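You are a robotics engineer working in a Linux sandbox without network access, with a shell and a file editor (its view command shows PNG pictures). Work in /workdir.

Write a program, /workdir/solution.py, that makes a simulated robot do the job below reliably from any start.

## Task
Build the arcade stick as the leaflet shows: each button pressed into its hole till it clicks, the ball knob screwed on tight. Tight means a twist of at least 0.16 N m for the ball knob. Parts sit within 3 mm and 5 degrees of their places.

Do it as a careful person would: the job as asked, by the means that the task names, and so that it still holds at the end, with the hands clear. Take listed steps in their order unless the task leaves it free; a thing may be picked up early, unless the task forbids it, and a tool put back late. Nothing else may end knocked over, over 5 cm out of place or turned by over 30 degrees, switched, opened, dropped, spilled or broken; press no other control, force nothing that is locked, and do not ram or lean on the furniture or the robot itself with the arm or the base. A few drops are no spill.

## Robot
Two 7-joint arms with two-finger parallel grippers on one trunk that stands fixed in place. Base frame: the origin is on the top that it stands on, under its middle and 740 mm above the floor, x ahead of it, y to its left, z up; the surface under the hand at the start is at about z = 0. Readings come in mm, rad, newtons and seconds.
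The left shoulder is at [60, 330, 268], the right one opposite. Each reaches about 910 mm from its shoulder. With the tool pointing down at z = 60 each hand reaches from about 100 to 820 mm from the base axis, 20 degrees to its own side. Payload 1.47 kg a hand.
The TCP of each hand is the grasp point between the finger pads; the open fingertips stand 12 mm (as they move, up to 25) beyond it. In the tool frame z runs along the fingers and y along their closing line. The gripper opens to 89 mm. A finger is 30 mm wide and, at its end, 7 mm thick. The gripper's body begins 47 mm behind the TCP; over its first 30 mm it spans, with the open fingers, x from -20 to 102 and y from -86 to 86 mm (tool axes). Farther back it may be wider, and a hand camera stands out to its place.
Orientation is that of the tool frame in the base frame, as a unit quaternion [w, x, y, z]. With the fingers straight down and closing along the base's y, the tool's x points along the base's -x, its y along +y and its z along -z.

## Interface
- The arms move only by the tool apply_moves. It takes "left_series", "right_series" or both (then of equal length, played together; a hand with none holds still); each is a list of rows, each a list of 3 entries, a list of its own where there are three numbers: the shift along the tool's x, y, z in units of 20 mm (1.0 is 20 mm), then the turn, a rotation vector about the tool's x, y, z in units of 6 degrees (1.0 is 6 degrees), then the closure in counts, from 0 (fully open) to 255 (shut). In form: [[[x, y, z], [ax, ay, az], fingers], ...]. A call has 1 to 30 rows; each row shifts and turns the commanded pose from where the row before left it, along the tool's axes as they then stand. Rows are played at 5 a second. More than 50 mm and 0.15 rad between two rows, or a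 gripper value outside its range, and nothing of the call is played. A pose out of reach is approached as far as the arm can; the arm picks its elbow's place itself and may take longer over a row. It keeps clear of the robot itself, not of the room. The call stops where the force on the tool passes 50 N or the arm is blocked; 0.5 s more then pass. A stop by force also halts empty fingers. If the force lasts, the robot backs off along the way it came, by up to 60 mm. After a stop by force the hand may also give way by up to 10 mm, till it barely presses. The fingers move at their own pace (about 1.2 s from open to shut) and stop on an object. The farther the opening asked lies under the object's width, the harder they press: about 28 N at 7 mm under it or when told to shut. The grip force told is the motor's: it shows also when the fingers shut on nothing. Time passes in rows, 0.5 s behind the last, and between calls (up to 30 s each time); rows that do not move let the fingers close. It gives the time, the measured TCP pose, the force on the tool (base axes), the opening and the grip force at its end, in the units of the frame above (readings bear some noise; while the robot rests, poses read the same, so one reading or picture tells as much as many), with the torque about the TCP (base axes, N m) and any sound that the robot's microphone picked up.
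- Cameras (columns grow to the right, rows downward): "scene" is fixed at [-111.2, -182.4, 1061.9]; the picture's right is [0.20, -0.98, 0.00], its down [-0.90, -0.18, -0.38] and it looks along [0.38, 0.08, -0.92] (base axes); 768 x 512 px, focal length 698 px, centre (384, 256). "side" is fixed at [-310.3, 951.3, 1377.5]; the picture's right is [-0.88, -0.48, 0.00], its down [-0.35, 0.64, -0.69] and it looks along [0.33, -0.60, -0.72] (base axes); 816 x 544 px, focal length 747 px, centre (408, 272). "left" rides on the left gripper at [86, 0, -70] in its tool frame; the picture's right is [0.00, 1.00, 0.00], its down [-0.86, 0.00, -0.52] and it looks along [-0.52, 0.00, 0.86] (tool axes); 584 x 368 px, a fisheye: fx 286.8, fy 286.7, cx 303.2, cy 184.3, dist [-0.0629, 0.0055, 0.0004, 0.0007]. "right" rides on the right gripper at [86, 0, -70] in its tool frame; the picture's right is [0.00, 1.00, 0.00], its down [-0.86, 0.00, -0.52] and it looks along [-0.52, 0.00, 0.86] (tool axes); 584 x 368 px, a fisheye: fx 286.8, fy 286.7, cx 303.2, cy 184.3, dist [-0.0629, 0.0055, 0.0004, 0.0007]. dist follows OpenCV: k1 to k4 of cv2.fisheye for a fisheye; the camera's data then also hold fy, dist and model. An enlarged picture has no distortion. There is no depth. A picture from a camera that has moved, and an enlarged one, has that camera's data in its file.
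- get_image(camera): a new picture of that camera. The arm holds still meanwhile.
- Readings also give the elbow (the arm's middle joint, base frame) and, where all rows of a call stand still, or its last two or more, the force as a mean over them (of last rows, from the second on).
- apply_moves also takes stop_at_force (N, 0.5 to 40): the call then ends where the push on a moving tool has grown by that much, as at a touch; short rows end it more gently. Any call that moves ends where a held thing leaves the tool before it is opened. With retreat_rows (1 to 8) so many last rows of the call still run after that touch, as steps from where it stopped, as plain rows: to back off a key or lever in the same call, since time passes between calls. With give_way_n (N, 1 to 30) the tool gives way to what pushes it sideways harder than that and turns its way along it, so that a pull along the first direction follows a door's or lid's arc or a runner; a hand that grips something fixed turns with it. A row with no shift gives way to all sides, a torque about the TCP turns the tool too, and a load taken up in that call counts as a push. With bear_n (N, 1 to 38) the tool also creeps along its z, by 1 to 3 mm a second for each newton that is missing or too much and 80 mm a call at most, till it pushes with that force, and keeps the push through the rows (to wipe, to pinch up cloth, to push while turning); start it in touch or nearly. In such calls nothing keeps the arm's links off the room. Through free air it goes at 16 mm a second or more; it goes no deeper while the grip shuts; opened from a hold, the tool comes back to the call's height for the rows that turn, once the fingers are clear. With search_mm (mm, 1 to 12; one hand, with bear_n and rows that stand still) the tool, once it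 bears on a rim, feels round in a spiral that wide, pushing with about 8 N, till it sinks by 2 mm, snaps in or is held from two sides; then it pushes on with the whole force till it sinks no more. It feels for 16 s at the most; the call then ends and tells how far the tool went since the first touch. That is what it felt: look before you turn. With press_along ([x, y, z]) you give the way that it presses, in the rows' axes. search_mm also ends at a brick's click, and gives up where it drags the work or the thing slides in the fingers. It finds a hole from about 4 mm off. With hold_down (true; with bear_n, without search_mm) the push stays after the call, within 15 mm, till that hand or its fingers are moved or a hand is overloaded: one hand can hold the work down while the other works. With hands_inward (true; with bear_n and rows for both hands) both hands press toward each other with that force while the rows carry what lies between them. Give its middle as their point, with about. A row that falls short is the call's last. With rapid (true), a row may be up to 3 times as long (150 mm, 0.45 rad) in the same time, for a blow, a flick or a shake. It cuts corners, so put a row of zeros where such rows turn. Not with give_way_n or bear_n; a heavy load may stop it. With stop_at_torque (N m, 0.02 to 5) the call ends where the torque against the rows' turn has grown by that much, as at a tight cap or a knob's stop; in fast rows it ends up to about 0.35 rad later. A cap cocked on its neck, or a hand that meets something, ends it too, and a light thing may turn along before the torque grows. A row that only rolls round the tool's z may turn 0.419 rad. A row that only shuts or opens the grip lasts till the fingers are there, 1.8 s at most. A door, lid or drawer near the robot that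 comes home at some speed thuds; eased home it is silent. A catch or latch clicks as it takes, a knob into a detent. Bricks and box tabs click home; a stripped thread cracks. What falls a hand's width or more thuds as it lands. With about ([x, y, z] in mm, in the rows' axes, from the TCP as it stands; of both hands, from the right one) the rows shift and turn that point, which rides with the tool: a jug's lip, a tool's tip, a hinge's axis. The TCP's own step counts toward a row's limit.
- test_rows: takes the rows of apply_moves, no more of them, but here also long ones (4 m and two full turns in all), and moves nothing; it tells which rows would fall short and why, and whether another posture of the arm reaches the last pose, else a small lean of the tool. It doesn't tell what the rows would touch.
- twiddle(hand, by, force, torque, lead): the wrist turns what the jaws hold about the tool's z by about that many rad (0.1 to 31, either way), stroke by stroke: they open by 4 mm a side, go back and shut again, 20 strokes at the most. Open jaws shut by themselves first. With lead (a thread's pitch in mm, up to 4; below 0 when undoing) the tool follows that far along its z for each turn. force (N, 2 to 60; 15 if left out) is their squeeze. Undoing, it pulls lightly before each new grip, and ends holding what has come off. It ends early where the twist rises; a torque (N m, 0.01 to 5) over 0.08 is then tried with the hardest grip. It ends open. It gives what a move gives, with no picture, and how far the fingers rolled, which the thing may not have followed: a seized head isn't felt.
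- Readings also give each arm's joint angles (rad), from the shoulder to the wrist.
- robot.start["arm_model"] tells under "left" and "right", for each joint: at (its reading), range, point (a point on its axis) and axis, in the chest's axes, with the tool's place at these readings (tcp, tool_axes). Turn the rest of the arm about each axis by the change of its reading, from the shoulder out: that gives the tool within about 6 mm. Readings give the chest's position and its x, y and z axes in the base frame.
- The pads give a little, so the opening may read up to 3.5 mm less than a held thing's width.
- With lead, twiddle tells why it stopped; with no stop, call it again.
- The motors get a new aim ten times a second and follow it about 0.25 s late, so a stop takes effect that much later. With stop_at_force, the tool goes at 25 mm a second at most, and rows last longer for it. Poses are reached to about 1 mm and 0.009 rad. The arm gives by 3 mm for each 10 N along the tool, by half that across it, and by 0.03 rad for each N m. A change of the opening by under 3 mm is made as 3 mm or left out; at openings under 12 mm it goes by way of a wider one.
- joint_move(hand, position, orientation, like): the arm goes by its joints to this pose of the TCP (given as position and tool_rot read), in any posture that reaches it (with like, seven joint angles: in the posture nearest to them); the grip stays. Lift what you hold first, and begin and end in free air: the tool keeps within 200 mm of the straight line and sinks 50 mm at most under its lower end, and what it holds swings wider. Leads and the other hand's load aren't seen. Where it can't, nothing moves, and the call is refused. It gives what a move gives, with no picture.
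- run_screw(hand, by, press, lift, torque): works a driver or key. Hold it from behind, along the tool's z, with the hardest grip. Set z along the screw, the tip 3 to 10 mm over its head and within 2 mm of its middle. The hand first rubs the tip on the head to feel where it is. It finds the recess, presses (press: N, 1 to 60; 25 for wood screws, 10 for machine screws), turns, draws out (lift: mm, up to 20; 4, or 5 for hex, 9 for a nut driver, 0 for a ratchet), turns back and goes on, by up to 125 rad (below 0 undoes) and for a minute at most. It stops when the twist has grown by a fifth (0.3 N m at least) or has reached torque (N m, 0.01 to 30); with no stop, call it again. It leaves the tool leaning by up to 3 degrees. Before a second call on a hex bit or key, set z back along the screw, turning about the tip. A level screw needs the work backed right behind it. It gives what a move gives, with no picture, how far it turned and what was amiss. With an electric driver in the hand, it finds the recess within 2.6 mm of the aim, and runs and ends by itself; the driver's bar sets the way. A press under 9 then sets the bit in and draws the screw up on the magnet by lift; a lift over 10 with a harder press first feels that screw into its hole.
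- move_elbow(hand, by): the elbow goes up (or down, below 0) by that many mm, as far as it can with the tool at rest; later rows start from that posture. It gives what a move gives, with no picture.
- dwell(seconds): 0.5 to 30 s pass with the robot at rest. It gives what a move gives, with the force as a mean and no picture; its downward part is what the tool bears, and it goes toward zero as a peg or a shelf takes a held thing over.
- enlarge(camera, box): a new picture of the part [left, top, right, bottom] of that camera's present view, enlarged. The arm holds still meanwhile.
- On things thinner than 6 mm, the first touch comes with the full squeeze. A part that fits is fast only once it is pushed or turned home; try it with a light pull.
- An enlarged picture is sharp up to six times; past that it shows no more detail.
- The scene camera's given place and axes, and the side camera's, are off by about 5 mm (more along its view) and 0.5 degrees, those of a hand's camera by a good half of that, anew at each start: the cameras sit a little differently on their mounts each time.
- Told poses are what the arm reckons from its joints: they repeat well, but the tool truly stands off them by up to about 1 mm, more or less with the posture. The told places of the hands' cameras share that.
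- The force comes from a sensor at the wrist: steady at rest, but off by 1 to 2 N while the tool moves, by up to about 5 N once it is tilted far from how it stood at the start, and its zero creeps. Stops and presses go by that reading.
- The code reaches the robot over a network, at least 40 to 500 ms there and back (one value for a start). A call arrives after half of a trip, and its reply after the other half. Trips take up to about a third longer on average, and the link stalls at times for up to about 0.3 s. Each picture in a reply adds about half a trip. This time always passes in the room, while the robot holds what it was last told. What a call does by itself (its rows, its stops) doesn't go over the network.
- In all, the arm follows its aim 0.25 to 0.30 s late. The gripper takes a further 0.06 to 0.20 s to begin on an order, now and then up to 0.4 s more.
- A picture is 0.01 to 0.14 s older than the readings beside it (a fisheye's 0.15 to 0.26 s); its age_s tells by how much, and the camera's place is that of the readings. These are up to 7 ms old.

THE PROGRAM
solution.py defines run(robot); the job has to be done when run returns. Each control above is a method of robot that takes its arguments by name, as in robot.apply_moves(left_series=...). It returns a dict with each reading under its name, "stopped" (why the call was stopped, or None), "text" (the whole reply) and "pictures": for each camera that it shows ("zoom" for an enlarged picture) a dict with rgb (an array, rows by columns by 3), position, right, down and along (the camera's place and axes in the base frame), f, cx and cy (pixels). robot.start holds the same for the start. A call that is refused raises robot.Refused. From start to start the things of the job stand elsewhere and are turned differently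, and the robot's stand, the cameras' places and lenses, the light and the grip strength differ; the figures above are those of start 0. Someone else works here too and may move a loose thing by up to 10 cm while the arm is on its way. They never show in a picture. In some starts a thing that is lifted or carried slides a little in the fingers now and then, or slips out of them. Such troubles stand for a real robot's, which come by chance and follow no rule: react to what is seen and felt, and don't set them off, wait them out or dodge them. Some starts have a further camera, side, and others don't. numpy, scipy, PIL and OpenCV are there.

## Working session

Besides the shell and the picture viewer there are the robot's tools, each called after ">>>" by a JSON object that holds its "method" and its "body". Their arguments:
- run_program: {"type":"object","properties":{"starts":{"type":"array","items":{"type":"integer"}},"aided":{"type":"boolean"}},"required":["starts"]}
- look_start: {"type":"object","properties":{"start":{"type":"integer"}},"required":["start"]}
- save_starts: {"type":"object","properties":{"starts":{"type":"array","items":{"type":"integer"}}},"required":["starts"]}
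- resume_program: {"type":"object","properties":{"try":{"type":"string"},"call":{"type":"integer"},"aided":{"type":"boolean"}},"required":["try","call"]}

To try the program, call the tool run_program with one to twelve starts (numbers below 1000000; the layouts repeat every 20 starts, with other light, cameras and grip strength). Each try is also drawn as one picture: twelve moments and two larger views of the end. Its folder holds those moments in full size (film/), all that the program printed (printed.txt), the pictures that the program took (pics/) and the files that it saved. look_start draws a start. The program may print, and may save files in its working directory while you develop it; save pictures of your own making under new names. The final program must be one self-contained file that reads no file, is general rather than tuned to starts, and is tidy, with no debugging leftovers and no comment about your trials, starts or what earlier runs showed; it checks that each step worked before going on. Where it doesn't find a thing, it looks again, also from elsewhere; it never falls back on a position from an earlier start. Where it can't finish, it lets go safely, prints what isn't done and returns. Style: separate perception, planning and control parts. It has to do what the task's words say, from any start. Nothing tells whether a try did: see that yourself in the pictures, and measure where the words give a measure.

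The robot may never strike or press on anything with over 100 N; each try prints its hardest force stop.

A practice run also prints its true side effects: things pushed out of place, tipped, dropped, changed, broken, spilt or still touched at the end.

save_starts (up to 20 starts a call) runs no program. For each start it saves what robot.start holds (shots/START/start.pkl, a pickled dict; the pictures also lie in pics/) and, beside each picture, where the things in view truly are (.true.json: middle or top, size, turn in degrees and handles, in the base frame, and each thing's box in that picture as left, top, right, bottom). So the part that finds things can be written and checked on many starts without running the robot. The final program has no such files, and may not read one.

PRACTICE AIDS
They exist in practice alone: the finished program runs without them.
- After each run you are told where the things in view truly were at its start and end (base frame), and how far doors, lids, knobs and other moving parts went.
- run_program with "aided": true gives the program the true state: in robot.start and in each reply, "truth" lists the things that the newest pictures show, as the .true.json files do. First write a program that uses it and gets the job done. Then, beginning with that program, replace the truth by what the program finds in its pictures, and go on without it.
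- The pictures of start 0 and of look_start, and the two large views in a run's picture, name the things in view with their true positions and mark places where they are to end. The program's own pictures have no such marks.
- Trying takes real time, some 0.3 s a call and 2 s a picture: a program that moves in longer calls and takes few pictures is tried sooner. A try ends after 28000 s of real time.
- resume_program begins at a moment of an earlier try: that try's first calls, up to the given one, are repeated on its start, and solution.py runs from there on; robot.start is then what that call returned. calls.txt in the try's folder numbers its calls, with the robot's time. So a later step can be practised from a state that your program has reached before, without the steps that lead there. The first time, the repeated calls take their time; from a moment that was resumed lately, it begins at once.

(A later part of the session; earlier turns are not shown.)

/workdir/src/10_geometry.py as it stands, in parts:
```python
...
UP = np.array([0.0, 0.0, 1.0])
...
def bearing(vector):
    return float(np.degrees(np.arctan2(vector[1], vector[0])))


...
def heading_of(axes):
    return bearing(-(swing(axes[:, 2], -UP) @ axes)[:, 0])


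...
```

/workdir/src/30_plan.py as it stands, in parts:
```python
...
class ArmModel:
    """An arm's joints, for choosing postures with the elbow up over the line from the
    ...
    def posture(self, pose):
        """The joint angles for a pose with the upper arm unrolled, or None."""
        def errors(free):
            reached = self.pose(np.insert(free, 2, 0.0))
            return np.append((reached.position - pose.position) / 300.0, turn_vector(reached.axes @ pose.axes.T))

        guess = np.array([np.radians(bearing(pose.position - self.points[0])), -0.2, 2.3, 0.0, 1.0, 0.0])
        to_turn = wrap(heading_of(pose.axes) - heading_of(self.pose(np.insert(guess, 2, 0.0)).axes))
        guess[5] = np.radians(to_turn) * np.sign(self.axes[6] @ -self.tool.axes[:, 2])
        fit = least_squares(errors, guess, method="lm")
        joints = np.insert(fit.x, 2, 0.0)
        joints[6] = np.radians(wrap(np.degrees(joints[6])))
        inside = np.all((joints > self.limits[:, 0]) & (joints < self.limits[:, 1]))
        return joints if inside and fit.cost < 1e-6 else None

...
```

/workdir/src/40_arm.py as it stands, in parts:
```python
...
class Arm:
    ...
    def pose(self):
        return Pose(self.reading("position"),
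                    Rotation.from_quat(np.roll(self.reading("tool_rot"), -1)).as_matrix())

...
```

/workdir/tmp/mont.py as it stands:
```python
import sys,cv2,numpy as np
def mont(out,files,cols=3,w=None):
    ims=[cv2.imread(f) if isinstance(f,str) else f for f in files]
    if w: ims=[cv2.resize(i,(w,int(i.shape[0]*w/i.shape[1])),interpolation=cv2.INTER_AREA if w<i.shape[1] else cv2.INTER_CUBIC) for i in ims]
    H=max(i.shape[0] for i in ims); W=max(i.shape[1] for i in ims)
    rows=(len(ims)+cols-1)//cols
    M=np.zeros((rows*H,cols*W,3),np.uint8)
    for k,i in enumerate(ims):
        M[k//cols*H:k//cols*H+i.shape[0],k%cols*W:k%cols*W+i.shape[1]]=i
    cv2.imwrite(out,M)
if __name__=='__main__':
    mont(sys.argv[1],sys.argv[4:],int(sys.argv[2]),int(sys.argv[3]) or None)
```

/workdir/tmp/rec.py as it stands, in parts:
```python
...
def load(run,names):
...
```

```bash
cd /workdir; cat src/20_view.py src/22_case.py src/24_parts.py
```

```text
# =============================================================================
# Perception: cameras
# =============================================================================

class View:
    """A picture and its camera.  The mount is the camera's offset from its told
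    place: a shift (mm) and a turn (rad) in the camera's own axes.  White is the
    panel's colour in this camera."""

    def __init__(self, picture, mount=np.zeros(6), white=np.ones(3)):
        self.picture = picture
        self.white = white
        self.rgb = picture.get("rgb")
        told = np.column_stack([picture["right"], picture["down"], picture["along"]])
        self.origin = np.asarray(picture["position"], float) + told @ mount[:3]
        self.axes = told @ turn(mount[3:])
        self.focal = np.array([picture["f"], picture.get("fy", picture["f"])], float)
        self.centre = np.array([picture["cx"], picture["cy"]], float) - 0.5
        self.fisheye = picture["dist"] if picture.get("model") == "fisheye" else None

    def _bend(self, angle):
        return angle * (1 + sum(k * angle ** (2 * n + 2) for n, k in enumerate(self.fisheye)))

    def project(self, points):
        local = (np.asarray(points, float) - self.origin) @ self.axes
        if self.fisheye is None:
            scale = 1.0 / np.maximum(local[..., 2], 1e-3)
        else:
            radius = np.maximum(np.hypot(local[..., 0], local[..., 1]), 1e-9)
            scale = self._bend(np.arctan2(radius, local[..., 2])) / radius
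        return local[..., :2] * scale[..., None] * self.focal + self.centre

    def rays(self, pixels):
        flat = (np.asarray(pixels, float) - self.centre) / self.focal
        depth = np.ones(flat.shape[:-1])
        if self.fisheye is not None:
            bent = np.maximum(np.linalg.norm(flat, axis=-1), 1e-9)
            angle = bent.copy()
            for _ in range(8):
                angle += bent - self._bend(angle)
            depth = bent / np.tan(angle)
        return unit(np.concatenate([flat, depth[..., None]], axis=-1)) @ self.axes.T

    def on_level(self, pixels, z):
        rays = self.rays(pixels)
        return self.origin + rays * (z - self.origin[2]) / np.minimum(rays[..., 2:], -1e-3)

    def sample(self, channel, points):
        """Values of a one-channel image where the points are seen; NaN outside it."""
        pixels = self.project(points)
        return map_coordinates(channel, [pixels[..., 1], pixels[..., 0]], order=1, cval=np.nan)

    def grey(self):
        return gaussian_filter(self.rgb.mean(axis=2), 0.8)

    def balanced(self, image=None, blur=1.0):
        image = self.rgb if image is None else image
        return cv2.GaussianBlur((image / self.white).astype(np.float32), (0, 0), blur)

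    def scale_at(self, point):
        """Pixels per mm."""
        return self.focal[0] / np.linalg.norm(point - self.origin)

    def hull_mask(self, solids):
        """The pixels that convex solids cover, each given by its corner points."""
        mask = np.zeros(self.rgb.shape[:2], np.uint8)
        for corners in solids:
            pixels = np.clip(self.project(corners), -3000, 3000)
            cv2.fillConvexPoly(mask, cv2.convexHull(np.round(pixels).astype(np.int32)), 1)
        return mask

    def plan(self, z, low, high, step=1.0, image=None):
        """The level plane at z as a map (rows along x, columns along y), and where it is seen."""
        x, y = np.meshgrid(np.arange(low[0], high[0], step), np.arange(low[1], high[1], step),
                           indexing="ij")
        pixels = self.project(at_height(np.stack([x, y], axis=-1), z)).astype(np.float32)
        seen = np.all((pixels >= 0) & (pixels <= np.array(self.rgb.shape[1::-1]) - 1), axis=-1)
        image = self.rgb if image is None else image
        return cv2.remap(image, pixels[..., 0], pixels[..., 1], cv2.INTER_LINEAR), seen


def disc(radius):
    size = 2 * int(round(radius)) + 1
    return cv2.getStructuringElement(cv2.MORPH_ELLIPSE, (size, size))


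def round_spots(mask, least, most):
    """Middles and radii of the largest circles that fit into a mask, the widest first."""
    depth = cv2.distanceTransform(mask.astype(np.uint8), cv2.DIST_L2, cv2.DIST_MASK_PRECISE)
    depth = cv2.GaussianBlur(depth, (0, 0), 1.5)
    cells = np.argwhere((depth >= least) & (depth == cv2.dilate(depth, disc(least))))
    spots = []
    for cell in sorted(cells, key=lambda cell: -depth[tuple(cell)]):
        if all(np.linalg.norm(cell - other) > 1.5 * radius for other, radius in spots):
            spots.append((cell.astype(float), float(depth[tuple(cell)])))
    return [(cell, radius) for cell, radius in spots if radius <= most]
# =============================================================================
# Perception: the case
# =============================================================================

def hole_candidates(view, low, high):
    """Middles of dark or coloured spots of a hole's size that lie in a bright surface."""
    image, seen = view.plan(PANEL_Z, low, high)
    light = cv2.GaussianBlur(image.min(axis=2).astype(np.float32), (0, 0), 1.0)
    around = cv2.morphologyEx(light, cv2.MORPH_CLOSE, np.ones((45, 45), np.uint8))
    spots = round_spots((light < 0.6 * around) & seen, 10.0, 19.0)
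    return np.array([cell + low for cell, _ in spots]).reshape(-1, 2)


def find_case(view):
    """The case as told by its pattern of holes, empty or filled, or None."""
    spots = hole_candidates(view, np.array([50.0, -650.0]), np.array([700.0, 650.0]))
    best = (np.inf, None)
    for first, second in itertools.permutations(spots, 2):
        if abs(np.linalg.norm(second - first) - 39.0) > 4.0:
            continue
        heading = bearing(second - first)
        for hole in HOLES[::2]:
            case = Case(first - (yaw(heading)[:2, :2] @ hole), heading)
            apart = np.linalg.norm(case.to_base(HOLES)[:, None, :2] - spots, axis=2)
            matched = apart.min(axis=1) < 9.0
            if matched.sum() < 7:
                continue
            model, found = HOLES[matched], spots[apart.argmin(axis=1)[matched]]
            spread = (model - model.mean(axis=0)) @ [1, 1j], (found - found.mean(axis=0)) @ [1, 1j]
            fitted = float(np.degrees(np.angle(np.vdot(*spread))))
            case = Case(found.mean(axis=0) - yaw(fitted)[:2, :2] @ model.mean(axis=0), fitted)
            error = np.linalg.norm(case.to_base(model)[:, :2] - found, axis=1).mean()
            if error < 2.5 and error - matched.sum() < best[0]:
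                best = (error - matched.sum(), case)
    return best[1]


def circle_profiles(view, channel, middle, radius, angles, reach):
    """Image values across a level circle: the points (angle by offset) and their values."""
    offsets = np.arange(-reach, reach + 0.01, 0.1)
    outward = np.column_stack([np.cos(angles), np.sin(angles), np.zeros(len(angles))])
    points = middle + outward[:, None] * (radius + offsets)[None, :, None]
    values = view.sample(channel, points)
    seen = ~np.isnan(values).any(axis=1)
    return points[seen], gaussian_filter1d(values[seen], 2.0, axis=1)


def peaks(points, response):
    """The point of the highest response along each profile, refined between samples."""
    rows = np.arange(len(response))
    top = response[:, 1:-1].argmax(axis=1) + 1
    before, here, after = (response[rows, top + k] for k in (-1, 0, 1))
    shift = np.clip(0.5 * (before - after) / np.minimum(before - 2 * here + after, -1e-9), -1, 1)
    return points[rows, top] + shift[:, None] * (points[rows, top + 1] - points[rows, top]), here


def panel_marks(view, case, empty_holes, reach):
    """Pixels on the panel's circles, as rows of (u, v, circle's x, circle's y, radius).

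    Of a hole only the half nearer the camera is used: the far half shows its wall."""
    grey = view.grey()
    marks = [np.zeros((0, 5))]
    circles = [(HOLES[index], HOLE_RADIUS) for index in empty_holes] + [(SHAFT, RING_RADIUS)]
    for place, radius in circles:
        middle = case.to_base(place)
        if radius == HOLE_RADIUS:
            angles = np.radians(bearing(view.origin - middle) + np.linspace(-90, 90, 36))
        else:
            angles = np.radians(np.arange(0, 360, 3.0))
        points, values = circle_profiles(view, grey, middle, radius, angles, reach)
        if not len(points):
            continue
        if radius == HOLE_RADIUS:
            found, _ = peaks(points, np.gradient(values, axis=1))
            clear = values[:, 0] < 0.6 * values[:, -1]
        else:
            found, darkest = peaks(points, -values)
            clear = -darkest < 0.85 * np.minimum(values[:, 0], values[:, -1])
        pixels = view.project(found[clear])
        marks.append(np.column_stack([pixels, np.tile([*place, radius], (len(pixels), 1))]))
    return np.vstack(marks)


def mark_errors(view, case, marks, z=PANEL_Z):
    """How far the marks lie off their circles, in mm as seen from 200 mm away."""
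    points = view.on_level(marks[:, :2], z)
    off = np.linalg.norm(case.to_local(points) - marks[:, 2:4], axis=1) - marks[:, 4]
    return off * 200.0 / np.linalg.norm(points - view.origin, axis=1)


def calibrate(pictures, case):
    """Finds a hand camera's mount and the case together from several views of the bare panel.

    Returns the mount, the case and the typical error that is left."""
    count = len(pictures)
    scale = np.array([1.0, 1.0, 1.0, 0.003, 0.003, 0.003])

    def unpack(values):
        return (values[:6] * scale, Case(values[6:8], values[8]), PANEL_Z + values[9],
                values[10:].reshape(count, 3))

    def views_of(values):
        mount, _, z, wander = unpack(values)
        views = [View(picture, mount) for picture in pictures]
        for view, shift in zip(views, wander):
            view.origin = view.origin + shift + (PANEL_Z - z) * UP
        return views

    def errors(values, marks):
        _, seen_case, z, wander = unpack(values)
        fits = [mark_errors(view, seen_case, rows) / 0.4 for view, rows in zip(views_of(values), marks)]
        return np.concatenate(fits + [values[:6] / 3.0, [(z - PANEL_Z) / 0.4], wander.ravel() / 0.3])

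    values = np.concatenate([np.zeros(6), case.middle, [case.heading], np.zeros(1 + 3 * count)])
    for reach in (9.0, 4.0, 1.5):
        marks = [panel_marks(view, unpack(values)[1], range(len(HOLES)), reach)
                 for view in views_of(values)]
        fit = least_squares(errors, values, args=(marks,), loss="soft_l1", max_nfev=30)
        values = fit.x
    enough = sum(len(rows) for rows in marks) > 120 * count
    mount, case, _, _ = unpack(values)
    return mount, case, 0.4 * float(np.median(np.abs(fit.fun))) if enough else np.inf


def panel_white(views, case):
    """The panel's colour, scaled to a green of one."""
    between = case.to_base([(x, y) for x in np.linspace(-50, 55, 15) for y in (-18, -56, -96)])
    colours = np.vstack([np.column_stack([view.sample(view.rgb[..., k].astype(float), between)
                                          for k in range(3)]) for view in views])
    colours = colours[np.nan_to_num(colours[:, 1]) > np.nanmedian(colours[:, 1])]
    return np.median(colours / colours[:, 1:2], axis=0)


def refine_case(view, case, empty_holes):
    """The case shifted so that its circles fit this view, or None where they don't."""
    for reach in (6.0, 2.0):
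        marks = panel_marks(view, case, empty_holes, reach)
        if len(marks) < 15:
            return None
        start = case

        def errors(values):
            moved = Case(start.middle + values[:2], start.heading + values[2])
            return np.append(mark_errors(view, moved, marks) / 0.3, values * [0.1, 0.1, 2.0])

        fit = least_squares(errors, np.zeros(3), loss="cauchy")
        case = Case(start.middle + fit.x[:2], start.heading + fit.x[2])
    fitting = np.abs(mark_errors(view, case, marks)) < 0.5
    return case if fitting.sum() >= 15 and fitting.mean() > 0.55 else None
# =============================================================================
# Perception: the coloured parts
# =============================================================================

def colour_mask(image, colour):
    """Where a white-balanced image has one of the kit's colours."""
    hue, saturation, value = cv2.split(cv2.cvtColor(image / 255.0, cv2.COLOR_RGB2HSV))
    least = np.interp(wrap(hue), *COLOURS[colour], left=np.inf, right=np.inf)
    return (saturation > least) & (value > 0.07)


def bare_table(view, points):
    """Whether the wooden top is seen at each of the points."""
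    hue, saturation, _ = cv2.split(cv2.cvtColor(view.balanced() / 255.0, cv2.COLOR_RGB2HSV))
    wood = (np.abs(hue - 37.0) < 12.0) & (saturation > 0.3) & (saturation < 0.72)
    return np.nan_to_num(view.sample(wood.astype(float), at_height(points, 0.0))) > 0.5


def look_alikes(kind, parts):
    """The solids of those parts that have the kind's colour."""
    return [solid for part in parts if part.kind.colour == kind.colour for solid in part.solids()]


def covered(view, solids):
    """The pixels of some solids, with a margin."""
    mask = np.zeros(view.rgb.shape[:2], np.uint8)
    for solid in solids:
        mask |= cv2.dilate(view.hull_mask([solid]), disc(0.8 * view.scale_at(solid.mean(axis=0))))
    return mask


def part_mask(view, kind, ignored):
    """A kind's colour in a view, apart from some ignored solids, with highlights filled in."""
    mask = (colour_mask(view.balanced(), kind.colour) & (covered(view, ignored) == 0)).astype(np.uint8)
    contours, _ = cv2.findContours(mask, cv2.RETR_EXTERNAL, cv2.CHAIN_APPROX_NONE)
    return cv2.drawContours(mask, contours, -1, 1, cv2.FILLED)


def spot_parts(view, kind, case, known=()):
    """Rough middles of what may be parts of a kind in a wide view."""
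    if kind is WASHER:
        return spot_washers(view, case)
    low, high = case.middle - [330.0, 650.0], case.middle + [330.0, 650.0]
    level = 26.0
    mask, seen = view.plan(level, low, high, image=part_mask(view, kind, look_alikes(kind, known)) * 255)
    least, most = (3.2, 10.0) if kind is SLEEVE else (10.5, 25.0) if kind is BALL else (8.0, 25.0)
    places = []
    for cell, _ in round_spots((mask > 127) & seen, least, most):
        place = at_height(cell + low, level)
        raised = view.on_level(view.project(place), PANEL_Z + 12.0)
        places.append(raised if case.covers(raised) else place)
    return places


def colour_ray(view, kind, near, ignored):
    """The ray through the middle of the kind's patch of colour nearest a point, or None."""
    scale = view.scale_at(near)
    contours, _ = cv2.findContours(cv2.morphologyEx(part_mask(view, kind, ignored), cv2.MORPH_OPEN, disc(scale)),
                                   cv2.RETR_EXTERNAL, cv2.CHAIN_APPROX_NONE)
    patches = [cv2.convexHull(contour) for contour in contours
               if cv2.contourArea(contour) > (kind.radius * scale) ** 2]
    if not patches:
        return None
    pixel = tuple(view.project(near).tolist())
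    moments = cv2.moments(max(patches, key=lambda patch: cv2.pointPolygonTest(patch, pixel, True)))
    return view.rays(np.array([moments["m10"], moments["m01"]]) / moments["m00"])


def crossing(views, rays):
    """The point nearest to one ray from each view."""
    across = [np.eye(3) - np.outer(ray, ray) for ray in rays]
    return np.linalg.solve(sum(across), sum(matrix @ view.origin for matrix, view in zip(across, views)))
```

```bash
cd /workdir; cat src/25_edges.py src/26_washer.py src/28_locate.py; cat tmp/dev.py; cat tmp/rec.py; cat build.sh
```

```text
# =============================================================================
# Perception: matching a part's outlines to edges of any colour
# =============================================================================

def outlines(view, part):
    """Points along the visible outlines of a part's pieces, and the outlines' normals in the picture."""
    camera_z = (view.origin - part.foot) @ part.axis
    gaps = [max(piece[0][0] - camera_z, camera_z - piece[-1][0]) for piece in part.kind.pieces]
    solids, nearer, points, normals = part.solids(), [], [], []
    for solid in (solids[index] for index in np.argsort(gaps)):
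        pixels = view.project(solid).astype(np.float32)
        hull = cv2.convexHull(pixels, returnPoints=False)[:, 0]
        loop = np.append(hull, hull[0])
        run = np.append(0.0, np.cumsum(np.linalg.norm(np.diff(pixels[loop], axis=0), axis=1)))
        stops = np.arange(0.0, run[-1], 1.2 * view.scale_at(part.middle))
        line = np.column_stack([np.interp(stops, run, values) for values in solid[loop].T])
        seen = view.project(line)
        along = unit(np.roll(seen, -1, axis=0) - np.roll(seen, 1, axis=0))
        bare = [all(cv2.pointPolygonTest(polygon, tuple(pixel), False) < 0 for polygon in nearer)
                for pixel in seen.tolist()]
        points.append(line[bare])
        normals.append(along[bare, ::-1] * [1.0, -1.0])
        nearer.append(pixels[hull])
    return np.vstack(points), np.vstack(normals).astype(np.float32)


class Edges:
    """The changes of colour in a view of a place, apart from those on some ignored solids."""

    def __init__(self, view, place, ignored=()):
        self.view = view
        self.scale = view.scale_at(place)
        self.image = np.log(view.balanced(blur=0.5) + 25.0)
        self.free = (covered(view, ignored) == 0).astype(np.float32)
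        self.slopes = {}

    def support(self, part, shifts, blur):
        """For each shift of a part, how well edges follow its outlines: from 0 to 1."""
        if blur not in self.slopes:
            image = cv2.GaussianBlur(self.image, (0, 0), blur * self.scale) * np.float32(blur * self.scale)
            self.slopes[blur] = np.gradient(image, axis=(1, 0))
        points, normals = outlines(self.view, part)
        pixels = self.view.project(points + shifts[:, None]).astype(np.float32)
        right, down, free = (cv2.remap(values, pixels, None, cv2.INTER_LINEAR)
                             for values in (*self.slopes[blur], self.free))
        across = np.linalg.norm(right * normals[:, :1] + down * normals[:, 1:], axis=-1)
        along = np.linalg.norm(right * normals[:, 1:] - down * normals[:, :1], axis=-1)
        strength = np.maximum(across - 1.5 * along, 0.0)
        return (free * strength / (strength + 0.04)).sum(axis=1) / np.maximum(free.sum(axis=1), 0.3 * len(points))


@dataclass
class Match:
    part: Part
    support: float


NO_MATCH = Match(None, 0.0)


def best_of(matches):
    return max(matches, key=lambda match: match.support)


def scan(edges, part, directions, reaches, step):
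    """Tries a part at all shifts along some directions."""
    steps = [np.arange(-round(reach / step), round(reach / step) + 1) * step for reach in reaches]
    shifts = np.array(list(itertools.product(*steps))) @ directions
    support = np.mean([seen.support(part, shifts, max(0.55 * step, 0.2)) for seen in edges], axis=0)
    return Match(Part(part.kind, part.middle + shifts[support.argmax()], part.axis), float(support.max()))


def match_part(edges, part, reaches, directions=np.eye(3)):
    """Shifts a part to where edges follow it best, first in coarse steps and then in fine ones."""
    part = scan(edges, part, directions, reaches, 0.7).part
    return scan(edges, part, directions, (1.0, 1.0, 1.0), 0.25)
# =============================================================================
# Perception: the washer
# =============================================================================

def washer_channel(view):
    """An image in which the washer is lower than the holder, the panel and the table:
    it is darker than all three and less blue than the holder."""
    image = np.log(view.balanced() + 4.0)
    return image.mean(axis=2) + np.clip(2.0 * (image[..., 2] - image[..., 0]), -0.3, 0.5)


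def ring_response(image, step):
    """For each cell of a map, how well a dark ring of the washer's size fits round it."""
    reach = int(25.0 / step)
    x, y = np.mgrid[-reach:reach + 1, -reach:reach + 1] * step
    radius, sector = np.hypot(x, y), ((np.degrees(np.arctan2(y, x)) + 360.0) // 45.0) % 8

    def mean_over(region):
        return cv2.filter2D(image, -1, (region / region.sum()).astype(np.float32))

    bore = mean_over(radius < 4.5)
    rings = [mean_over((radius > 10.0) & (radius < 16.5) & (sector == k)) for k in range(8)]
    rims = [mean_over((radius > 19.5) & (radius < 23.0) & (sector == k)) for k in range(8)]
    outer = np.sort(np.array(rims) - rings, axis=0)[1:4].mean(axis=0)
    return np.minimum(bore - np.max(rings, axis=0), outer)


def ring_places(view, z, low, high, step=1.0):
    """Places in a level plane where the washer may lie, each with its score."""
    image, seen = view.plan(z, low, high, step, washer_channel(view))
    whole = cv2.erode(seen.astype(np.uint8), disc(20.0 / step)) > 0
    response = ring_response(image, step) * whole
    cells = np.argwhere((response > 0.04) & (response == cv2.dilate(response, disc(15.0 / step))))
    return [(float(response[tuple(cell)]), at_height(low + cell * step, z)) for cell in cells]


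def spot_washers(view, case):
    low, high = case.middle - [330.0, 650.0], case.middle + [330.0, 650.0]
    found = [place for place in ring_places(view, 24.0, low, high) if not case.covers(place[1])]
    found += [place for place in ring_places(view, PANEL_Z + 2.0, low, high) if case.covers(place[1])]
    return [place for _, place in sorted(found, key=lambda place: -place[0])[:4]]


# =============================================================================
# Perception: where a part is
# =============================================================================

SUPPORTED = 0.42            # the least support of edges for a part to count as seen


def settle_axis(edges, part):
    """Turns and shifts a fallen part to where edges follow it best."""
    for degrees, step, reach in ((8.0, 1.5, 9.0), (6.0, 1.0, 2.0), (4.0, 0.7, 1.4), (2.5, 0.7, 0.7), (1.5, 0.35, 0.7)):
        part = scan(edges, part, np.eye(3), [reach] * 3, step).part
        turns = np.array(list(itertools.product((-1.0, 0.0, 1.0), repeat=2))) @ swing(UP, part.axis).T[:2]
        part = best_of(scan(edges, Part(part.kind, part.middle, axis), np.eye(3), [step] * 3, step)
                       for axis in turn(np.radians(degrees) * turns) @ part.axis).part
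    return match_part(edges, part, (0.0, 0.0, 0.0))


def match_fallen(edges, kind, middle):
    """A part with its axis any way round.  Each view on its own ranks the ways."""
    def rank(axis):
        return sum(scan([seen], Part(kind, middle, axis), seen.view.axes.T[:2], (9.0, 9.0), 1.5).support
                   for seen in edges)

    axes = [yaw(heading) @ turn([0.0, np.radians(tilt), 0.0]) @ UP
            for tilt in np.arange(12.0, 100.0 if kind is SLEEVE else 170.0, 12.0)
            for heading in np.arange(0.0, 360.0, 12.0 / np.sin(np.radians(tilt)))]
    distinct = []
    for axis in sorted(axes, key=rank, reverse=True)[:60]:
        if all(angle_between(axis, other) > 20.0 for other in distinct):
            distinct.append(axis)
    return best_of(settle_axis(edges, Part(kind, middle, axis)) for axis in distinct[:8])


def match_resting(edges, kind, near, ways, reach):
    """A part that rests in one of some ways, each a level and an axis."""
    def match_at(level, axis):
        start = Part(kind, at_height(near, level + kind.height / 2), axis)
        match = match_part(edges, start, (reach, reach, 0.0))
        return Match(Part(kind, at_height(match.part.middle, start.middle[2]), axis), match.support)

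    return best_of(match_at(*way) for way in ways)


def match_washer(views, near):
    match = match_resting([Edges(view, near) for view in views], WASHER, near,
                          [(level, UP) for level in WASHER.levels], 24.0)
    face = match.part.middle + 0.6 * (match.part.solids()[0] - match.part.middle)
    image = views[-1].balanced()
    coloured = np.any([colour_mask(image, colour) for colour in BUTTONS], axis=0).astype(float)
    return match if np.nan_to_num(views[-1].sample(coloured, face)).mean() < 0.4 else NO_MATCH


def match_coloured(views, kind, near, known):
    rays = [colour_ray(view, kind, near, look_alikes(kind, known)) for view in views]
    if any(ray is None for ray in rays) or np.linalg.norm(crossing(views, rays) - near) > 60.0:
        return NO_MATCH
    middle = crossing(views, rays)
    edges = [Edges(view, middle) for view in views]
    ways = [(level, UP) for level in kind.levels] + [(level, -UP) for level in SURFACES if is_button(kind)]
    match = match_resting(edges, kind, middle, ways, 13.0)
    if match.support < (0.5 if is_button(kind) else 0.62) and kind is not BALL:
        fallen = match_fallen(edges, kind, middle)
        if fallen.support > match.support + 0.03:
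            return fallen
    return match


def locate_part(views, kind, near, known):
    """A part's place and axis from close views from different sides, or None."""
    match = match_washer(views, near) if kind is WASHER else match_coloured(views, kind, near, known)
    note("match", kind.name, match.support, match.part)
    return match.part if match.support > SUPPORTED else None


def locate_on_place(views, step, case, known):
    """A step's part where it stands in its hole or on the shaft, at any depth, or None."""
    home = standing(step.kind, case.to_base(step.place), step.home_z)
    edges = [Edges(view, home.middle, [solid for part in known if step.kind is WASHER for solid in part.solids()])
             for view in views]
    match = best_of(match_part(edges, standing(step.kind, home.middle, z), (1.4, 1.4, 2.8))
                    for z in np.arange(step.home_z + 1.0, step.rim_z, 5.0))
    note("on place", step.kind.name, match.support, match.part.foot - home.foot)
    return match.part if match.support > SUPPORTED else None


def locate_held(view, expected, tool, gap):
    """A part between the fingers, which may have slid along their pads, or None."""
    edges = [Edges(view, expected.middle, finger_solids(tool, gap))]
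    unmoved = match_part(edges, expected, (0.0, 0.0, 0.0), tool.axes.T)
    slid = match_part(edges, expected, (12.0, 0.7, 10.0), tool.axes.T)
    note("in hand", unmoved.support, slid.support, tool.axes.T @ (slid.part.middle - expected.middle))
    if max(slid.support, unmoved.support) < SUPPORTED:
        return None
    return slid.part if slid.support > unmoved.support + 0.08 else expected
import pickle as _pk, hashlib as _hl, copyreg as _cr, re as _re
_LOG=open('log.txt','w'); _S={'n':0,'t':0,'truth':{},'rec':[],'elbow':0,'press':''}
def _fmt(x):
    if isinstance(x,np.ndarray): return str(np.round(x,2).tolist()).replace(' ','')
    if isinstance(x,(float,np.floating)): return str(round(float(x),2))
    if isinstance(x,Case): return f'Case({_fmt(x.middle)},{x.heading:.2f})'
    if isinstance(x,Part): return f'{x.kind.name}@{_fmt(x.foot)}ax{_fmt(x.axis)}'
    if isinstance(x,Kind): return x.name
    if isinstance(x,(tuple,list)): return '('+','.join(_fmt(y) for y in x)+')'
    return str(x)
def note(*a): print(f"#{_S['n']} {_S['t']:.0f}s",*[_fmt(x) for x in a],file=_LOG,flush=True)
log=note
def _plain(x):
    if isinstance(x,View): return ('View',{k:v for k,v in x.__dict__.items() if k in('white','origin','axes','focal','centre','fisheye')},_hl.md5(np.ascontiguousarray(x.rgb)).hexdigest())
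    if isinstance(x,Kind): return ('Kind',x.name)
    if isinstance(x,Step): return ('Step',STEPS.index(x))
    if isinstance(x,Part): return ('Part',x.kind.name,x.middle,x.axis)
    if isinstance(x,Pose): return ('Pose',x.position,x.axes)
    if isinstance(x,Case): return ('Case',x.middle,x.heading)
    if isinstance(x,(list,tuple,range)): return [_plain(y) for y in x]
    return x
def _record(name):
    f=globals()[name]
    def g(*a):
        _S['rec'].append(dict(f=name,n=_S['n'],args=_plain(a),truth=dict(_S['truth']))); return f(*a)
    globals()[name]=g
for _n in('locate_part','locate_held','refine_case','spot_parts','find_case','locate_on_place'):
    if _n in globals(): _record(_n)
def _truth(r,side):
    T=[t for t in r.get('truth') or [] if any(k in t['name'] for k in('button','knob','washer','shaft','case','holder'))]
    _S['truth']={'T':[(t['name'],t['centre'],t['tilt'],t['yaw']) for t in T]}
    return _S['truth']['T']
class _Spy:
    def __init__(s,r): s._r=r; s.start=r.start; s.Refused=r.Refused
    def __getattr__(s,k):
        f=getattr(s._r,k)
        def call(**kw):
            try: r=f(**kw)
            except s.Refused as e: note('  REFUSED',k,str(e)[:200]); raise
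            _S['n']+=1; _S['t']=r.get('time',_S['t'])
            if r.get('stopped') and not ('stop_at_force' in kw and 'as was asked' in r['stopped']) and 'torque asked' not in r['stopped']: note('  STOP',k,r['stopped'][:160])
            if r.get('heard') and r.get('heard')!='snap': note('  HEARD',r['heard'])
            if 'out of reach' in r['text'] and k not in('test_rows','move_elbow'): note('  SHORT',[l[:120] for l in r['text'].split('\n') if 'reach' in l])
            for l in r['text'].split('\n'):
                if ('leant' in l or 'hardest press' in l) and l!=_S['press']: _S['press']=l; note('  LEAN',l)
            if 'right_elbow' in r and _S['n']>6 and r['right_elbow'][1]<min(_S['elbow'],-440): _S['elbow']=r['right_elbow'][1]; note('  ELBOW',r['right_elbow'],r['right_position'])
            if 'truth' in r: _truth(r,None)
            return r
        return call
_run=run
def run(robot):
    try: _run(_Spy(robot))
    except Exception:
        import traceback; note(traceback.format_exc()); print('CRASH')
    _pk.dump(_S['rec'],open('rec.pkl','wb'))
import sys,pickle,glob,hashlib,os; sys.path[:0]=['/workdir/tmp','/workdir']
from core import *
from mont import mont
KINDS={k.name:k for k in (*BUTTONS.values(),SLEEVE,WASHER,BALL)}
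def load(run,names):
    run='/workdir/runs/'+os.path.basename(run); idx=run+'/idx.pkl'
    if not os.path.exists(run+'/rec.pkl'): return
    rd=lambda f:np.ascontiguousarray(cv2.imread(f)[:,:,::-1])
    if not os.path.exists(idx): pickle.dump({hashlib.md5(rd(f)).hexdigest():f for f in glob.glob(run+'/pics/*.png')},open(idx,'wb'))
    files=pickle.load(open(idx,'rb'))
    def un(x):
        if isinstance(x,tuple):
            if x[0]=='View':
                v=View.__new__(View); v.__dict__.update(x[1]); v.rgb=rd(files[x[2]]); v.file=files[x[2]]; return v
            if x[0]=='Kind': return KINDS[x[1]]
            if x[0]=='Part': return Part(KINDS[x[1]],x[2],x[3])
            if x[0]=='Step': return STEPS[x[1]]
            if x[0]=='Pose': return Pose(x[1],x[2])
            if x[0]=='Case': return Case(x[1],x[2])
        return [un(y) for y in x] if isinstance(x,list) else x
    for r in pickle.load(open(run+'/rec.pkl','rb')):
        if r['f'] in names:
            try: a=un(r['args'])
            except KeyError: continue
            yield dict(r,args=a,run=os.path.basename(run))
def runs(*pats): return sorted(r for p in pats for r in glob.glob('/workdir/runs/'+p))
def draw(v,parts=(),outline=None):
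    im=v.rgb[:,:,::-1].copy()
    for p,c in zip(parts,((255,255,255),(0,255,0),(255,255,0))):
        if p is None: continue
        for q in v.project(outlines(v,p)[0]): cv2.circle(im,tuple(q.round().astype(int).tolist()),2,c,-1)
    return im
#!/bin/bash
# with extra files: dev build (keeps note() lines); without: final build (note() lines stripped)
cd /workdir; python3 - "$@" <<'P'
import glob,sys,re
parts=[open(f).read().strip('\n') for f in sorted(glob.glob('src/*.py'))]
text='\n\n\n'.join(parts)+'\n'
open('core.py','w').write(text+'\ndef note(*a): pass\n')
if sys.argv[1:]: text+='\n\n'+'\n\n\n'.join(open(f).read().strip('\n') for f in sys.argv[1:])+'\n'
else: text=re.sub(r'(?m)^ *note\(.*\n','',text)
open('solution.py','w').write(text)
P
python3 -m py_compile solution.py
```

```bash
cd /workdir; cat > tmp/v12.py <<'E'
from rec import *
np.set_printoptions(precision=2,suppress=True,linewidth=150)
s=pickle.load(open('shots/10/start.pkl','rb'))
for side in('left','right'):
    m=ArmModel(s,side)
    print(side,m.at,'\n',m.axes,'\n',m.limits.T,m.points[0], m.tool.axes[:,2])
    for j in ([0,0,0,0,0,0,0],[0.5,-.2,0,2.3,0,1,0]):
        p=m.pose(np.array(j,float)); print(j,p.position,p.axes[:,2],heading_of(p.axes))
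E
cd tmp; python3 v12.py; grep -rn "guess" /workdir/tmp/src_ctx3/*.py /workdir/tmp/*.py | head
```

```text
/workdir/tmp/src_ctx3/32_posture.py:30:        guess = np.array([np.radians(ahead), -0.2, 2.3, 0.0, 1.0, 0.0])
/workdir/tmp/src_ctx3/32_posture.py:31:        guess[5] = np.radians(wrap(heading_and_lean(self.pose(np.insert(guess, 2, 0.0)).axes)[0]
/workdir/tmp/src_ctx3/32_posture.py:33:        fit = least_squares(errors, guess, method="lm")Traceback (most recent call last):
  File "/workdir/tmp/v12.py", line 3, in <module>
    s=pickle.load(open('shots/10/start.pkl','rb'))
                  ~~~~^^^^^^^^^^^^^^^^^^^^^^^^^^^
FileNotFoundError: [Errno 2] No such file or directory: 'shots/10/start.pkl'
```

```bash
cd /workdir; python3 tmp/v12.py; cat tmp/src_ctx3/32_posture.py
```

```text
left [ 1.17 -0.73 -0.68  2.26 -0.44  1.5  -2.49] 
 [[ 0.    0.   -1.  ]
 [ 0.92  0.39  0.  ]
 [ 0.26 -0.62 -0.74]
 [ 0.53  0.74 -0.42]
 [-0.79  0.61  0.07]
 [ 0.61  0.79  0.  ]
 [ 0.   -0.    1.  ]] 
 [[-3.01 -1.98 -3.01 -0.01 -3.01 -1.62 -3.01]
 [ 3.01  2.02  3.01  3.12  3.01  3.07  3.01]] [ 59.9 330.2 267.9] [-0.  0. -1.]
[0, 0, 0, 0, 0, 0, 0] [ -41.16  330.18 1150.17] [-0.  0.  1.] 164.3470729421188
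[0.5, -0.2, 0, 2.3, 0, 1, 0] [423.43 131.55 216.15] [ 0.04 -0.02 -1.  ] 151.35245319188817
right [ 0.12  0.08  0.41  1.64 -0.03  1.43 -2.62] 
 [[ 0.    0.    1.  ]
 [-0.12  0.99  0.  ]
 [ 0.08  0.01  1.  ]
 [-0.5   0.87  0.03]
 [ 0.86  0.5  -0.14]
 [-0.5   0.86 -0.  ]
 [-0.   -0.   -1.  ]] 
 [[-3.01 -1.98 -3.01 -0.01 -3.01 -1.62 -3.01]
 [ 3.01  2.02  3.01  3.12  3.01  3.07  3.01]] [  59.9 -329.8  267.9] [-0. -0. -1.]
[0, 0, 0, 0, 0, 0, 0] [ -41.29 -329.8  1150.27] [-0. -0.  1.] -175.37479109148438
[0.5, -0.2, 0, 2.3, 0, 1, 0] [ 423.39 -131.23  216.1 ] [ 0.04  0.02 -1.  ] -151.3480833184087
class ArmModel:
    """An arm's joints, for choosing postures with the elbow up over the line from the
    shoulder to the hand.  Left to itself the elbow may swing out sideways, into the room."""

    def __init__(self, start, side):
        model = start["arm_model"][side]
        chest = Pose(np.asarray(start["chest position"], float), np.transpose(start["chest axes"]))
        self.side = side
        self.at = np.array(model["at"])
        self.limits = np.array(model["range"])
        self.points = chest.to_base(model["point"])
        self.axes = unit(np.array(model["axis"]) @ chest.axes.T)
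        self.tool = Pose(chest.to_base(model["tcp"]), chest.axes @ np.transpose(model["tool_axes"]))

    def pose(self, joints):
        position, axes = self.tool.position, self.tool.axes
        turns = turn(self.axes * (joints - self.at)[:, None])
        for point, rotation in zip(self.points[::-1], turns[::-1]):
            position, axes = point + rotation @ (position - point), rotation @ axes
        return Pose(position, axes)

    def posture(self, pose):
        """The joint angles for a pose with the upper arm unrolled, or None."""
        ahead = bearing(pose.position[:2] - SHOULDERS[self.side])

        def errors(free):
            reached = self.pose(np.insert(free, 2, 0.0))
            return np.append((reached.position - pose.position) / 300.0, turn_vector(reached.axes @ pose.axes.T))

        guess = np.array([np.radians(ahead), -0.2, 2.3, 0.0, 1.0, 0.0])
        guess[5] = np.radians(wrap(heading_and_lean(self.pose(np.insert(guess, 2, 0.0)).axes)[0]
                                   - heading_and_lean(pose.axes)[0])) * -self.axes[6][2]
        fit = least_squares(errors, guess, method="lm")
        joints = np.insert(fit.x, 2, 0.0)
        joints[6] = np.radians(wrap(np.degrees(joints[6])))
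        inside = np.all((joints > self.limits[:, 0] + 0.04) & (joints < self.limits[:, 1] - 0.04))
        return joints if inside and fit.cost < 1e-6 else None
```

```bash
cd /workdir; python3 - <<'E'
p='src/30_plan.py'; s=open(p).read()
s=s.replace("""        guess = np.array([np.radians(bearing(pose.position - self.points[0])), -0.2, 2.3, 0.0, 1.0, 0.0])
""","""        ahead = np.radians(bearing(pose.position - self.points[0])) * np.sign(self.axes[0] @ UP)
        guess = np.array([ahead, -0.2, 2.3, 0.0, 1.0, 0.0])
""")
open(p,'w').write(s)
E
./build.sh tmp/dev.py; python3 tmp/v6.py
```

```text
left -90 [0, 0, 0, 0, 0, 0, 0, 0, 0, 0, 0, 0, 0, 0, 0, 0, 0, 0, 0, 0, 0] 35.2
left 10 [0, 0, 0, 0, 0, 0, 0, 0, 0, 0, 0, 0, 0, 0, 0, 0, 0, 0, 0, 0, 0] 40.7
left 110 [0, 0, 0, 0, 0, 0, 0, 0, 0, 0, 0, 0, 0, 0, 0, 0, 0, 0, 0, 0, 0] 44.7
right -90 [0, 0, 0, 0, 0, 0, 0, 0, 0, 0, 0, 0, 0, 0, 0, 0, 0, 0, 0, 0, 0] 22.3
right 10 [0, 0, 0, 0, 0, 0, 0, 0, 0, 0, 0, 0, 0, 0, 0, 0, 0, 0, None, None, 0] 4.0
right 110 [0, 0, 0, 0, 0, 0, 0, 0, 0, 0, 0, 0, 0, 0, 0, 0, 0, 0, None, None, 0] 7.1
[290.    67.48 315.64]
```

>>> {"method": "run_program", "body": {"starts": [10,13,17,2], "aided": true}}

```text
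start 10: the program ran to its end; ended at 831 s after 503 calls; force stops 0; side effects: none; picture: runs/019_start10/film.png
truly, at the start (base frame, mm): shaft sleeve middle [337.0, 346.0, 33.0], turned -90.0 degrees; dust washer middle [337.0, 282.0, 29.0], turned -90.0 degrees; green arcade button middle [215.0, 341.0, 20.0], turned -90.0 degrees; red arcade button middle [215.0, 279.0, 20.0], turned -90.0 degrees; yellow arcade button middle [273.0, 341.0, 20.0], turned -90.0 degrees; blue arcade button middle [273.0, 279.0, 20.0], turned -90.0 degrees; yellow arcade button middle [241.0, -316.0, 16.0], turned 165.0 degrees; blue arcade button middle [215.0, -221.0, 20.0], turned -90.0 degrees; red arcade button middle [273.0, -159.0, 20.0], turned -90.0 degrees; green arcade button middle [315.0, -324.0, 16.0], turned -28.0 degrees; ball knob middle [337.0, -190.0, 37.0], turned -90.0 degrees; arcade stick leaflet middle [566.0, -155.0, 133.0], turned -85.0 degrees; teal t-shirt middle [530.0, 184.0, 46.0], its own corners (two of the hem, then the upper outer ends) [[629.0, 141.0, 2.0], [597.0, 160.0, 2.0], [627.0, 223.0, 31.0], [626.0, 210.0, 4.0]], the middle of its top edge [472.0, 205.0, 79.0], 13% lying open; sleeve holder middle [277.0, 310.0, 16.0], turned -90.0 degrees; arcade stick case middle [282.0, 60.0, 45.0], turned -90.0 degrees; ball holder middle [277.0, -190.0, 14.0], turned -90.0 degrees
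truly, at the end (base frame, mm): shaft sleeve middle [282.0, 148.0, 65.0], turned -83.0 degrees; dust washer middle [282.0, 148.0, 53.0], turned -90.0 degrees; green arcade button middle [311.0, -16.0, 44.0], turned -145.0 degrees; red arcade button middle [297.0, 60.0, 44.0], turned -168.0 degrees; yellow arcade button middle [272.0, 23.0, 44.0], turned -119.0 degrees; blue arcade button middle [265.0, -55.0, 44.0], turned -90.0 degrees; yellow arcade button middle [311.0, 23.0, 44.0], turned -151.0 degrees; blue arcade button middle [304.0, -55.0, 44.0], turned -57.0 degrees; red arcade button middle [258.0, 60.0, 44.0], turned -89.0 degrees; green arcade button middle [272.0, -16.0, 44.0], turned -27.0 degrees; ball knob middle [282.0, 148.0, 97.0], turned -88.0 degrees; sleeve holder middle [274.0, 310.0, 16.0], turned -90.0 degrees; blue jack plug middle [217.0, -523.0, 7.0], turned 94.0 degrees; blue lead middle [344.0, -545.0, 3.0]; green jack plug middle [217.0, 548.0, 7.0], turned -101.0 degrees; green lead middle [344.0, 570.0, 3.0]
The arcade stick is built.

start 13: the program ran to its end; ended at 917 s after 518 calls; force stops 0; side effects: none; picture: runs/019_start13/film.png
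truly, at the start (base frame, mm): shaft sleeve middle [337.0, 296.0, 33.0], turned -90.0 degrees; dust washer middle [337.0, 232.0, 29.0], turned -90.0 degrees; green arcade button middle [215.0, 291.0, 20.0], turned -90.0 degrees; red arcade button middle [215.0, 229.0, 20.0], turned -90.0 degrees; yellow arcade button middle [273.0, 291.0, 20.0], turned -90.0 degrees; blue arcade button middle [273.0, 229.0, 20.0], turned -90.0 degrees; yellow arcade button middle [231.0, -360.0, 16.0], turned -172.0 degrees; blue arcade button middle [299.0, -344.0, 16.0], turned 71.0 degrees; red arcade button middle [286.0, -206.0, 20.0], turned -88.0 degrees; green arcade button middle [288.0, -268.0, 20.0], turned -88.0 degrees; ball knob middle [351.0, -236.0, 37.0], turned -88.0 degrees; teal t-shirt middle [530.0, 134.0, 46.0], its own corners (two of the hem, then the upper outer ends) [[629.0, 91.0, 2.0], [597.0, 110.0, 2.0], [627.0, 173.0, 31.0], [626.0, 160.0, 4.0]], the middle of its top edge [472.0, 155.0, 79.0], 13% lying open; sleeve holder middle [277.0, 260.0, 16.0], turned -90.0 degrees; arcade stick case middle [282.0, 10.0, 45.0], turned -90.0 degrees; arcade stick leaflet middle [542.0, -223.0, 133.0], turned -95.0 degrees; ball holder middle [291.0, -237.0, 14.0], turned -88.0 degrees
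truly, at the end (base frame, mm): shaft sleeve middle [282.0, 98.0, 65.0], turned -90.0 degrees; dust washer middle [282.0, 98.0, 53.0], turned -90.0 degrees; green arcade button middle [311.0, -66.0, 44.0], turned -124.0 degrees; red arcade button middle [297.0, 10.0, 44.0], turned -117.0 degrees; yellow arcade button middle [272.0, -27.0, 44.0], turned -101.0 degrees; blue arcade button middle [265.0, -105.0, 44.0], turned -90.0 degrees; yellow arcade button middle [311.0, -27.0, 44.0], turned -117.0 degrees; blue arcade button middle [304.0, -105.0, 44.0], turned 70.0 degrees; red arcade button middle [258.0, 10.0, 44.0], turned -88.0 degrees; green arcade button middle [272.0, -66.0, 44.0], turned -87.0 degrees; ball knob middle [282.0, 98.0, 97.0], turned -89.0 degrees; green jack plug middle [217.0, 498.0, 7.0], turned -101.0 degrees; green lead middle [344.0, 520.0, 3.0]; sleeve holder middle [276.0, 260.0, 16.0], turned -90.0 degrees; green jack plug middle [217.0, 542.0, 7.0], turned -111.0 degrees; ball holder middle [291.0, -237.0, 14.0], turned -88.0 degrees
The arcade stick is built.

start 17: the program ran to its end; ended at 884 s after 508 calls; force stops 0; side effects: none; picture: runs/019_start17/film.png
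truly, at the start (base frame, mm): shaft sleeve middle [337.0, 346.0, 33.0], turned -90.0 degrees; dust washer middle [337.0, 282.0, 29.0], turned -90.0 degrees; green arcade button middle [215.0, 341.0, 20.0], turned -90.0 degrees; red arcade button middle [215.0, 279.0, 20.0], turned -90.0 degrees; yellow arcade button middle [273.0, 341.0, 20.0], turned -90.0 degrees; blue arcade button middle [273.0, 279.0, 20.0], turned -90.0 degrees; yellow arcade button middle [215.0, -159.0, 20.0], turned -90.0 degrees; blue arcade button middle [279.0, -318.0, 16.0], turned -130.0 degrees; red arcade button middle [273.0, -159.0, 20.0], turned -90.0 degrees; green arcade button middle [273.0, -221.0, 20.0], turned -90.0 degrees; ball knob middle [337.0, -190.0, 37.0], turned -90.0 degrees; teal t-shirt middle [530.0, 184.0, 46.0], its own corners (two of the hem, then the upper outer ends) [[629.0, 141.0, 2.0], [597.0, 160.0, 2.0], [627.0, 223.0, 31.0], [626.0, 210.0, 4.0]], the middle of its top edge [472.0, 205.0, 79.0], 13% lying open; arcade stick leaflet middle [513.0, -180.0, 133.0], turned -87.0 degrees; arcade stick case middle [282.0, 60.0, 45.0], turned -90.0 degrees; sleeve holder middle [277.0, 310.0, 16.0], turned -90.0 degrees; ball holder middle [277.0, -190.0, 14.0], turned -90.0 degrees
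truly, at the end (base frame, mm): shaft sleeve middle [282.0, 148.0, 65.0], turned -89.0 degrees; dust washer middle [282.0, 148.0, 53.0], turned -90.0 degrees; green arcade button middle [311.0, -16.0, 44.0], turned -151.0 degrees; red arcade button middle [297.0, 60.0, 44.0], turned -148.0 degrees; yellow arcade button middle [272.0, 23.0, 44.0], turned -152.0 degrees; blue arcade button middle [265.0, -55.0, 44.0], turned -100.0 degrees; yellow arcade button middle [311.0, 23.0, 44.0], turned -90.0 degrees; blue arcade button middle [304.0, -55.0, 44.0], turned -133.0 degrees; red arcade button middle [258.0, 60.0, 44.0], turned -90.0 degrees; green arcade button middle [272.0, -16.0, 44.0], turned -90.0 degrees; ball knob middle [281.0, 148.0, 97.0], turned -89.0 degrees; sleeve holder middle [277.0, 310.0, 16.0], turned -90.0 degrees; blue jack plug middle [217.0, -523.0, 7.0], turned 94.0 degrees; blue lead middle [344.0, -545.0, 3.0]; green jack plug middle [217.0, 548.0, 7.0], turned -101.0 degrees; green lead middle [344.0, 570.0, 3.0]
The arcade stick is built.

start 2: the program ran to its end; ended at 976 s after 504 calls; force stops 0; side effects: none; picture: runs/019_start2/film.png
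truly, at the start (base frame, mm): shaft sleeve middle [338.0, 281.0, 33.0], turned -90.0 degrees; dust washer middle [338.0, 217.0, 29.0], turned -90.0 degrees; green arcade button middle [216.0, 276.0, 20.0], turned -90.0 degrees; red arcade button middle [216.0, 214.0, 20.0], turned -90.0 degrees; yellow arcade button middle [267.0, 354.0, 16.0], turned 114.0 degrees; blue arcade button middle [275.0, 276.0, 20.0], turned 142.0 degrees; yellow arcade button middle [215.0, -209.0, 20.0], turned -90.0 degrees; blue arcade button middle [215.0, -271.0, 20.0], turned -90.0 degrees; red arcade button middle [273.0, -209.0, 20.0], turned -90.0 degrees; green arcade button middle [254.0, -360.0, 16.0], turned -58.0 degrees; ball knob middle [337.0, -240.0, 37.0], turned -90.0 degrees; arcade stick leaflet middle [527.0, -292.0, 133.0], turned -97.0 degrees; arcade stick case middle [282.0, 10.0, 45.0], turned -90.0 degrees; ball holder middle [277.0, -240.0, 14.0], turned -90.0 degrees; teal t-shirt middle [530.0, 134.0, 46.0], its own corners (two of the hem, then the upper outer ends) [[629.0, 91.0, 2.0], [597.0, 110.0, 2.0], [627.0, 173.0, 31.0], [626.0, 160.0, 4.0]], the middle of its top edge [472.0, 155.0, 79.0], 13% lying open; sleeve holder middle [278.0, 245.0, 16.0], turned -90.0 degrees
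truly, at the end (base frame, mm): shaft sleeve middle [282.0, 98.0, 65.0], turned -78.0 degrees; dust washer middle [282.0, 98.0, 53.0], turned -90.0 degrees; green arcade button middle [311.0, -66.0, 44.0], turned -152.0 degrees; red arcade button middle [297.0, 10.0, 44.0], turned -103.0 degrees; yellow arcade button middle [272.0, -27.0, 44.0], turned 69.0 degrees; blue arcade button middle [265.0, -105.0, 44.0], turned 137.0 degrees; yellow arcade button middle [311.0, -27.0, 44.0], turned -89.0 degrees; blue arcade button middle [304.0, -105.0, 44.0], turned -45.0 degrees; red arcade button middle [258.0, 10.0, 44.0], turned -46.0 degrees; green arcade button middle [272.0, -66.0, 44.0], turned -11.0 degrees; ball knob middle [282.0, 98.0, 97.0], turned 80.0 degrees; green jack plug middle [217.0, 498.0, 7.0], turned -101.0 degrees; green lead middle [344.0, 520.0, 3.0]; arcade stick leaflet middle [527.0, -292.0, 133.0], turned -97.0 degrees; sleeve holder middle [277.0, 245.0, 16.0], turned -90.0 degrees; ball holder middle [277.0, -240.0, 14.0], turned -90.0 degrees
The arcade stick is built.
```

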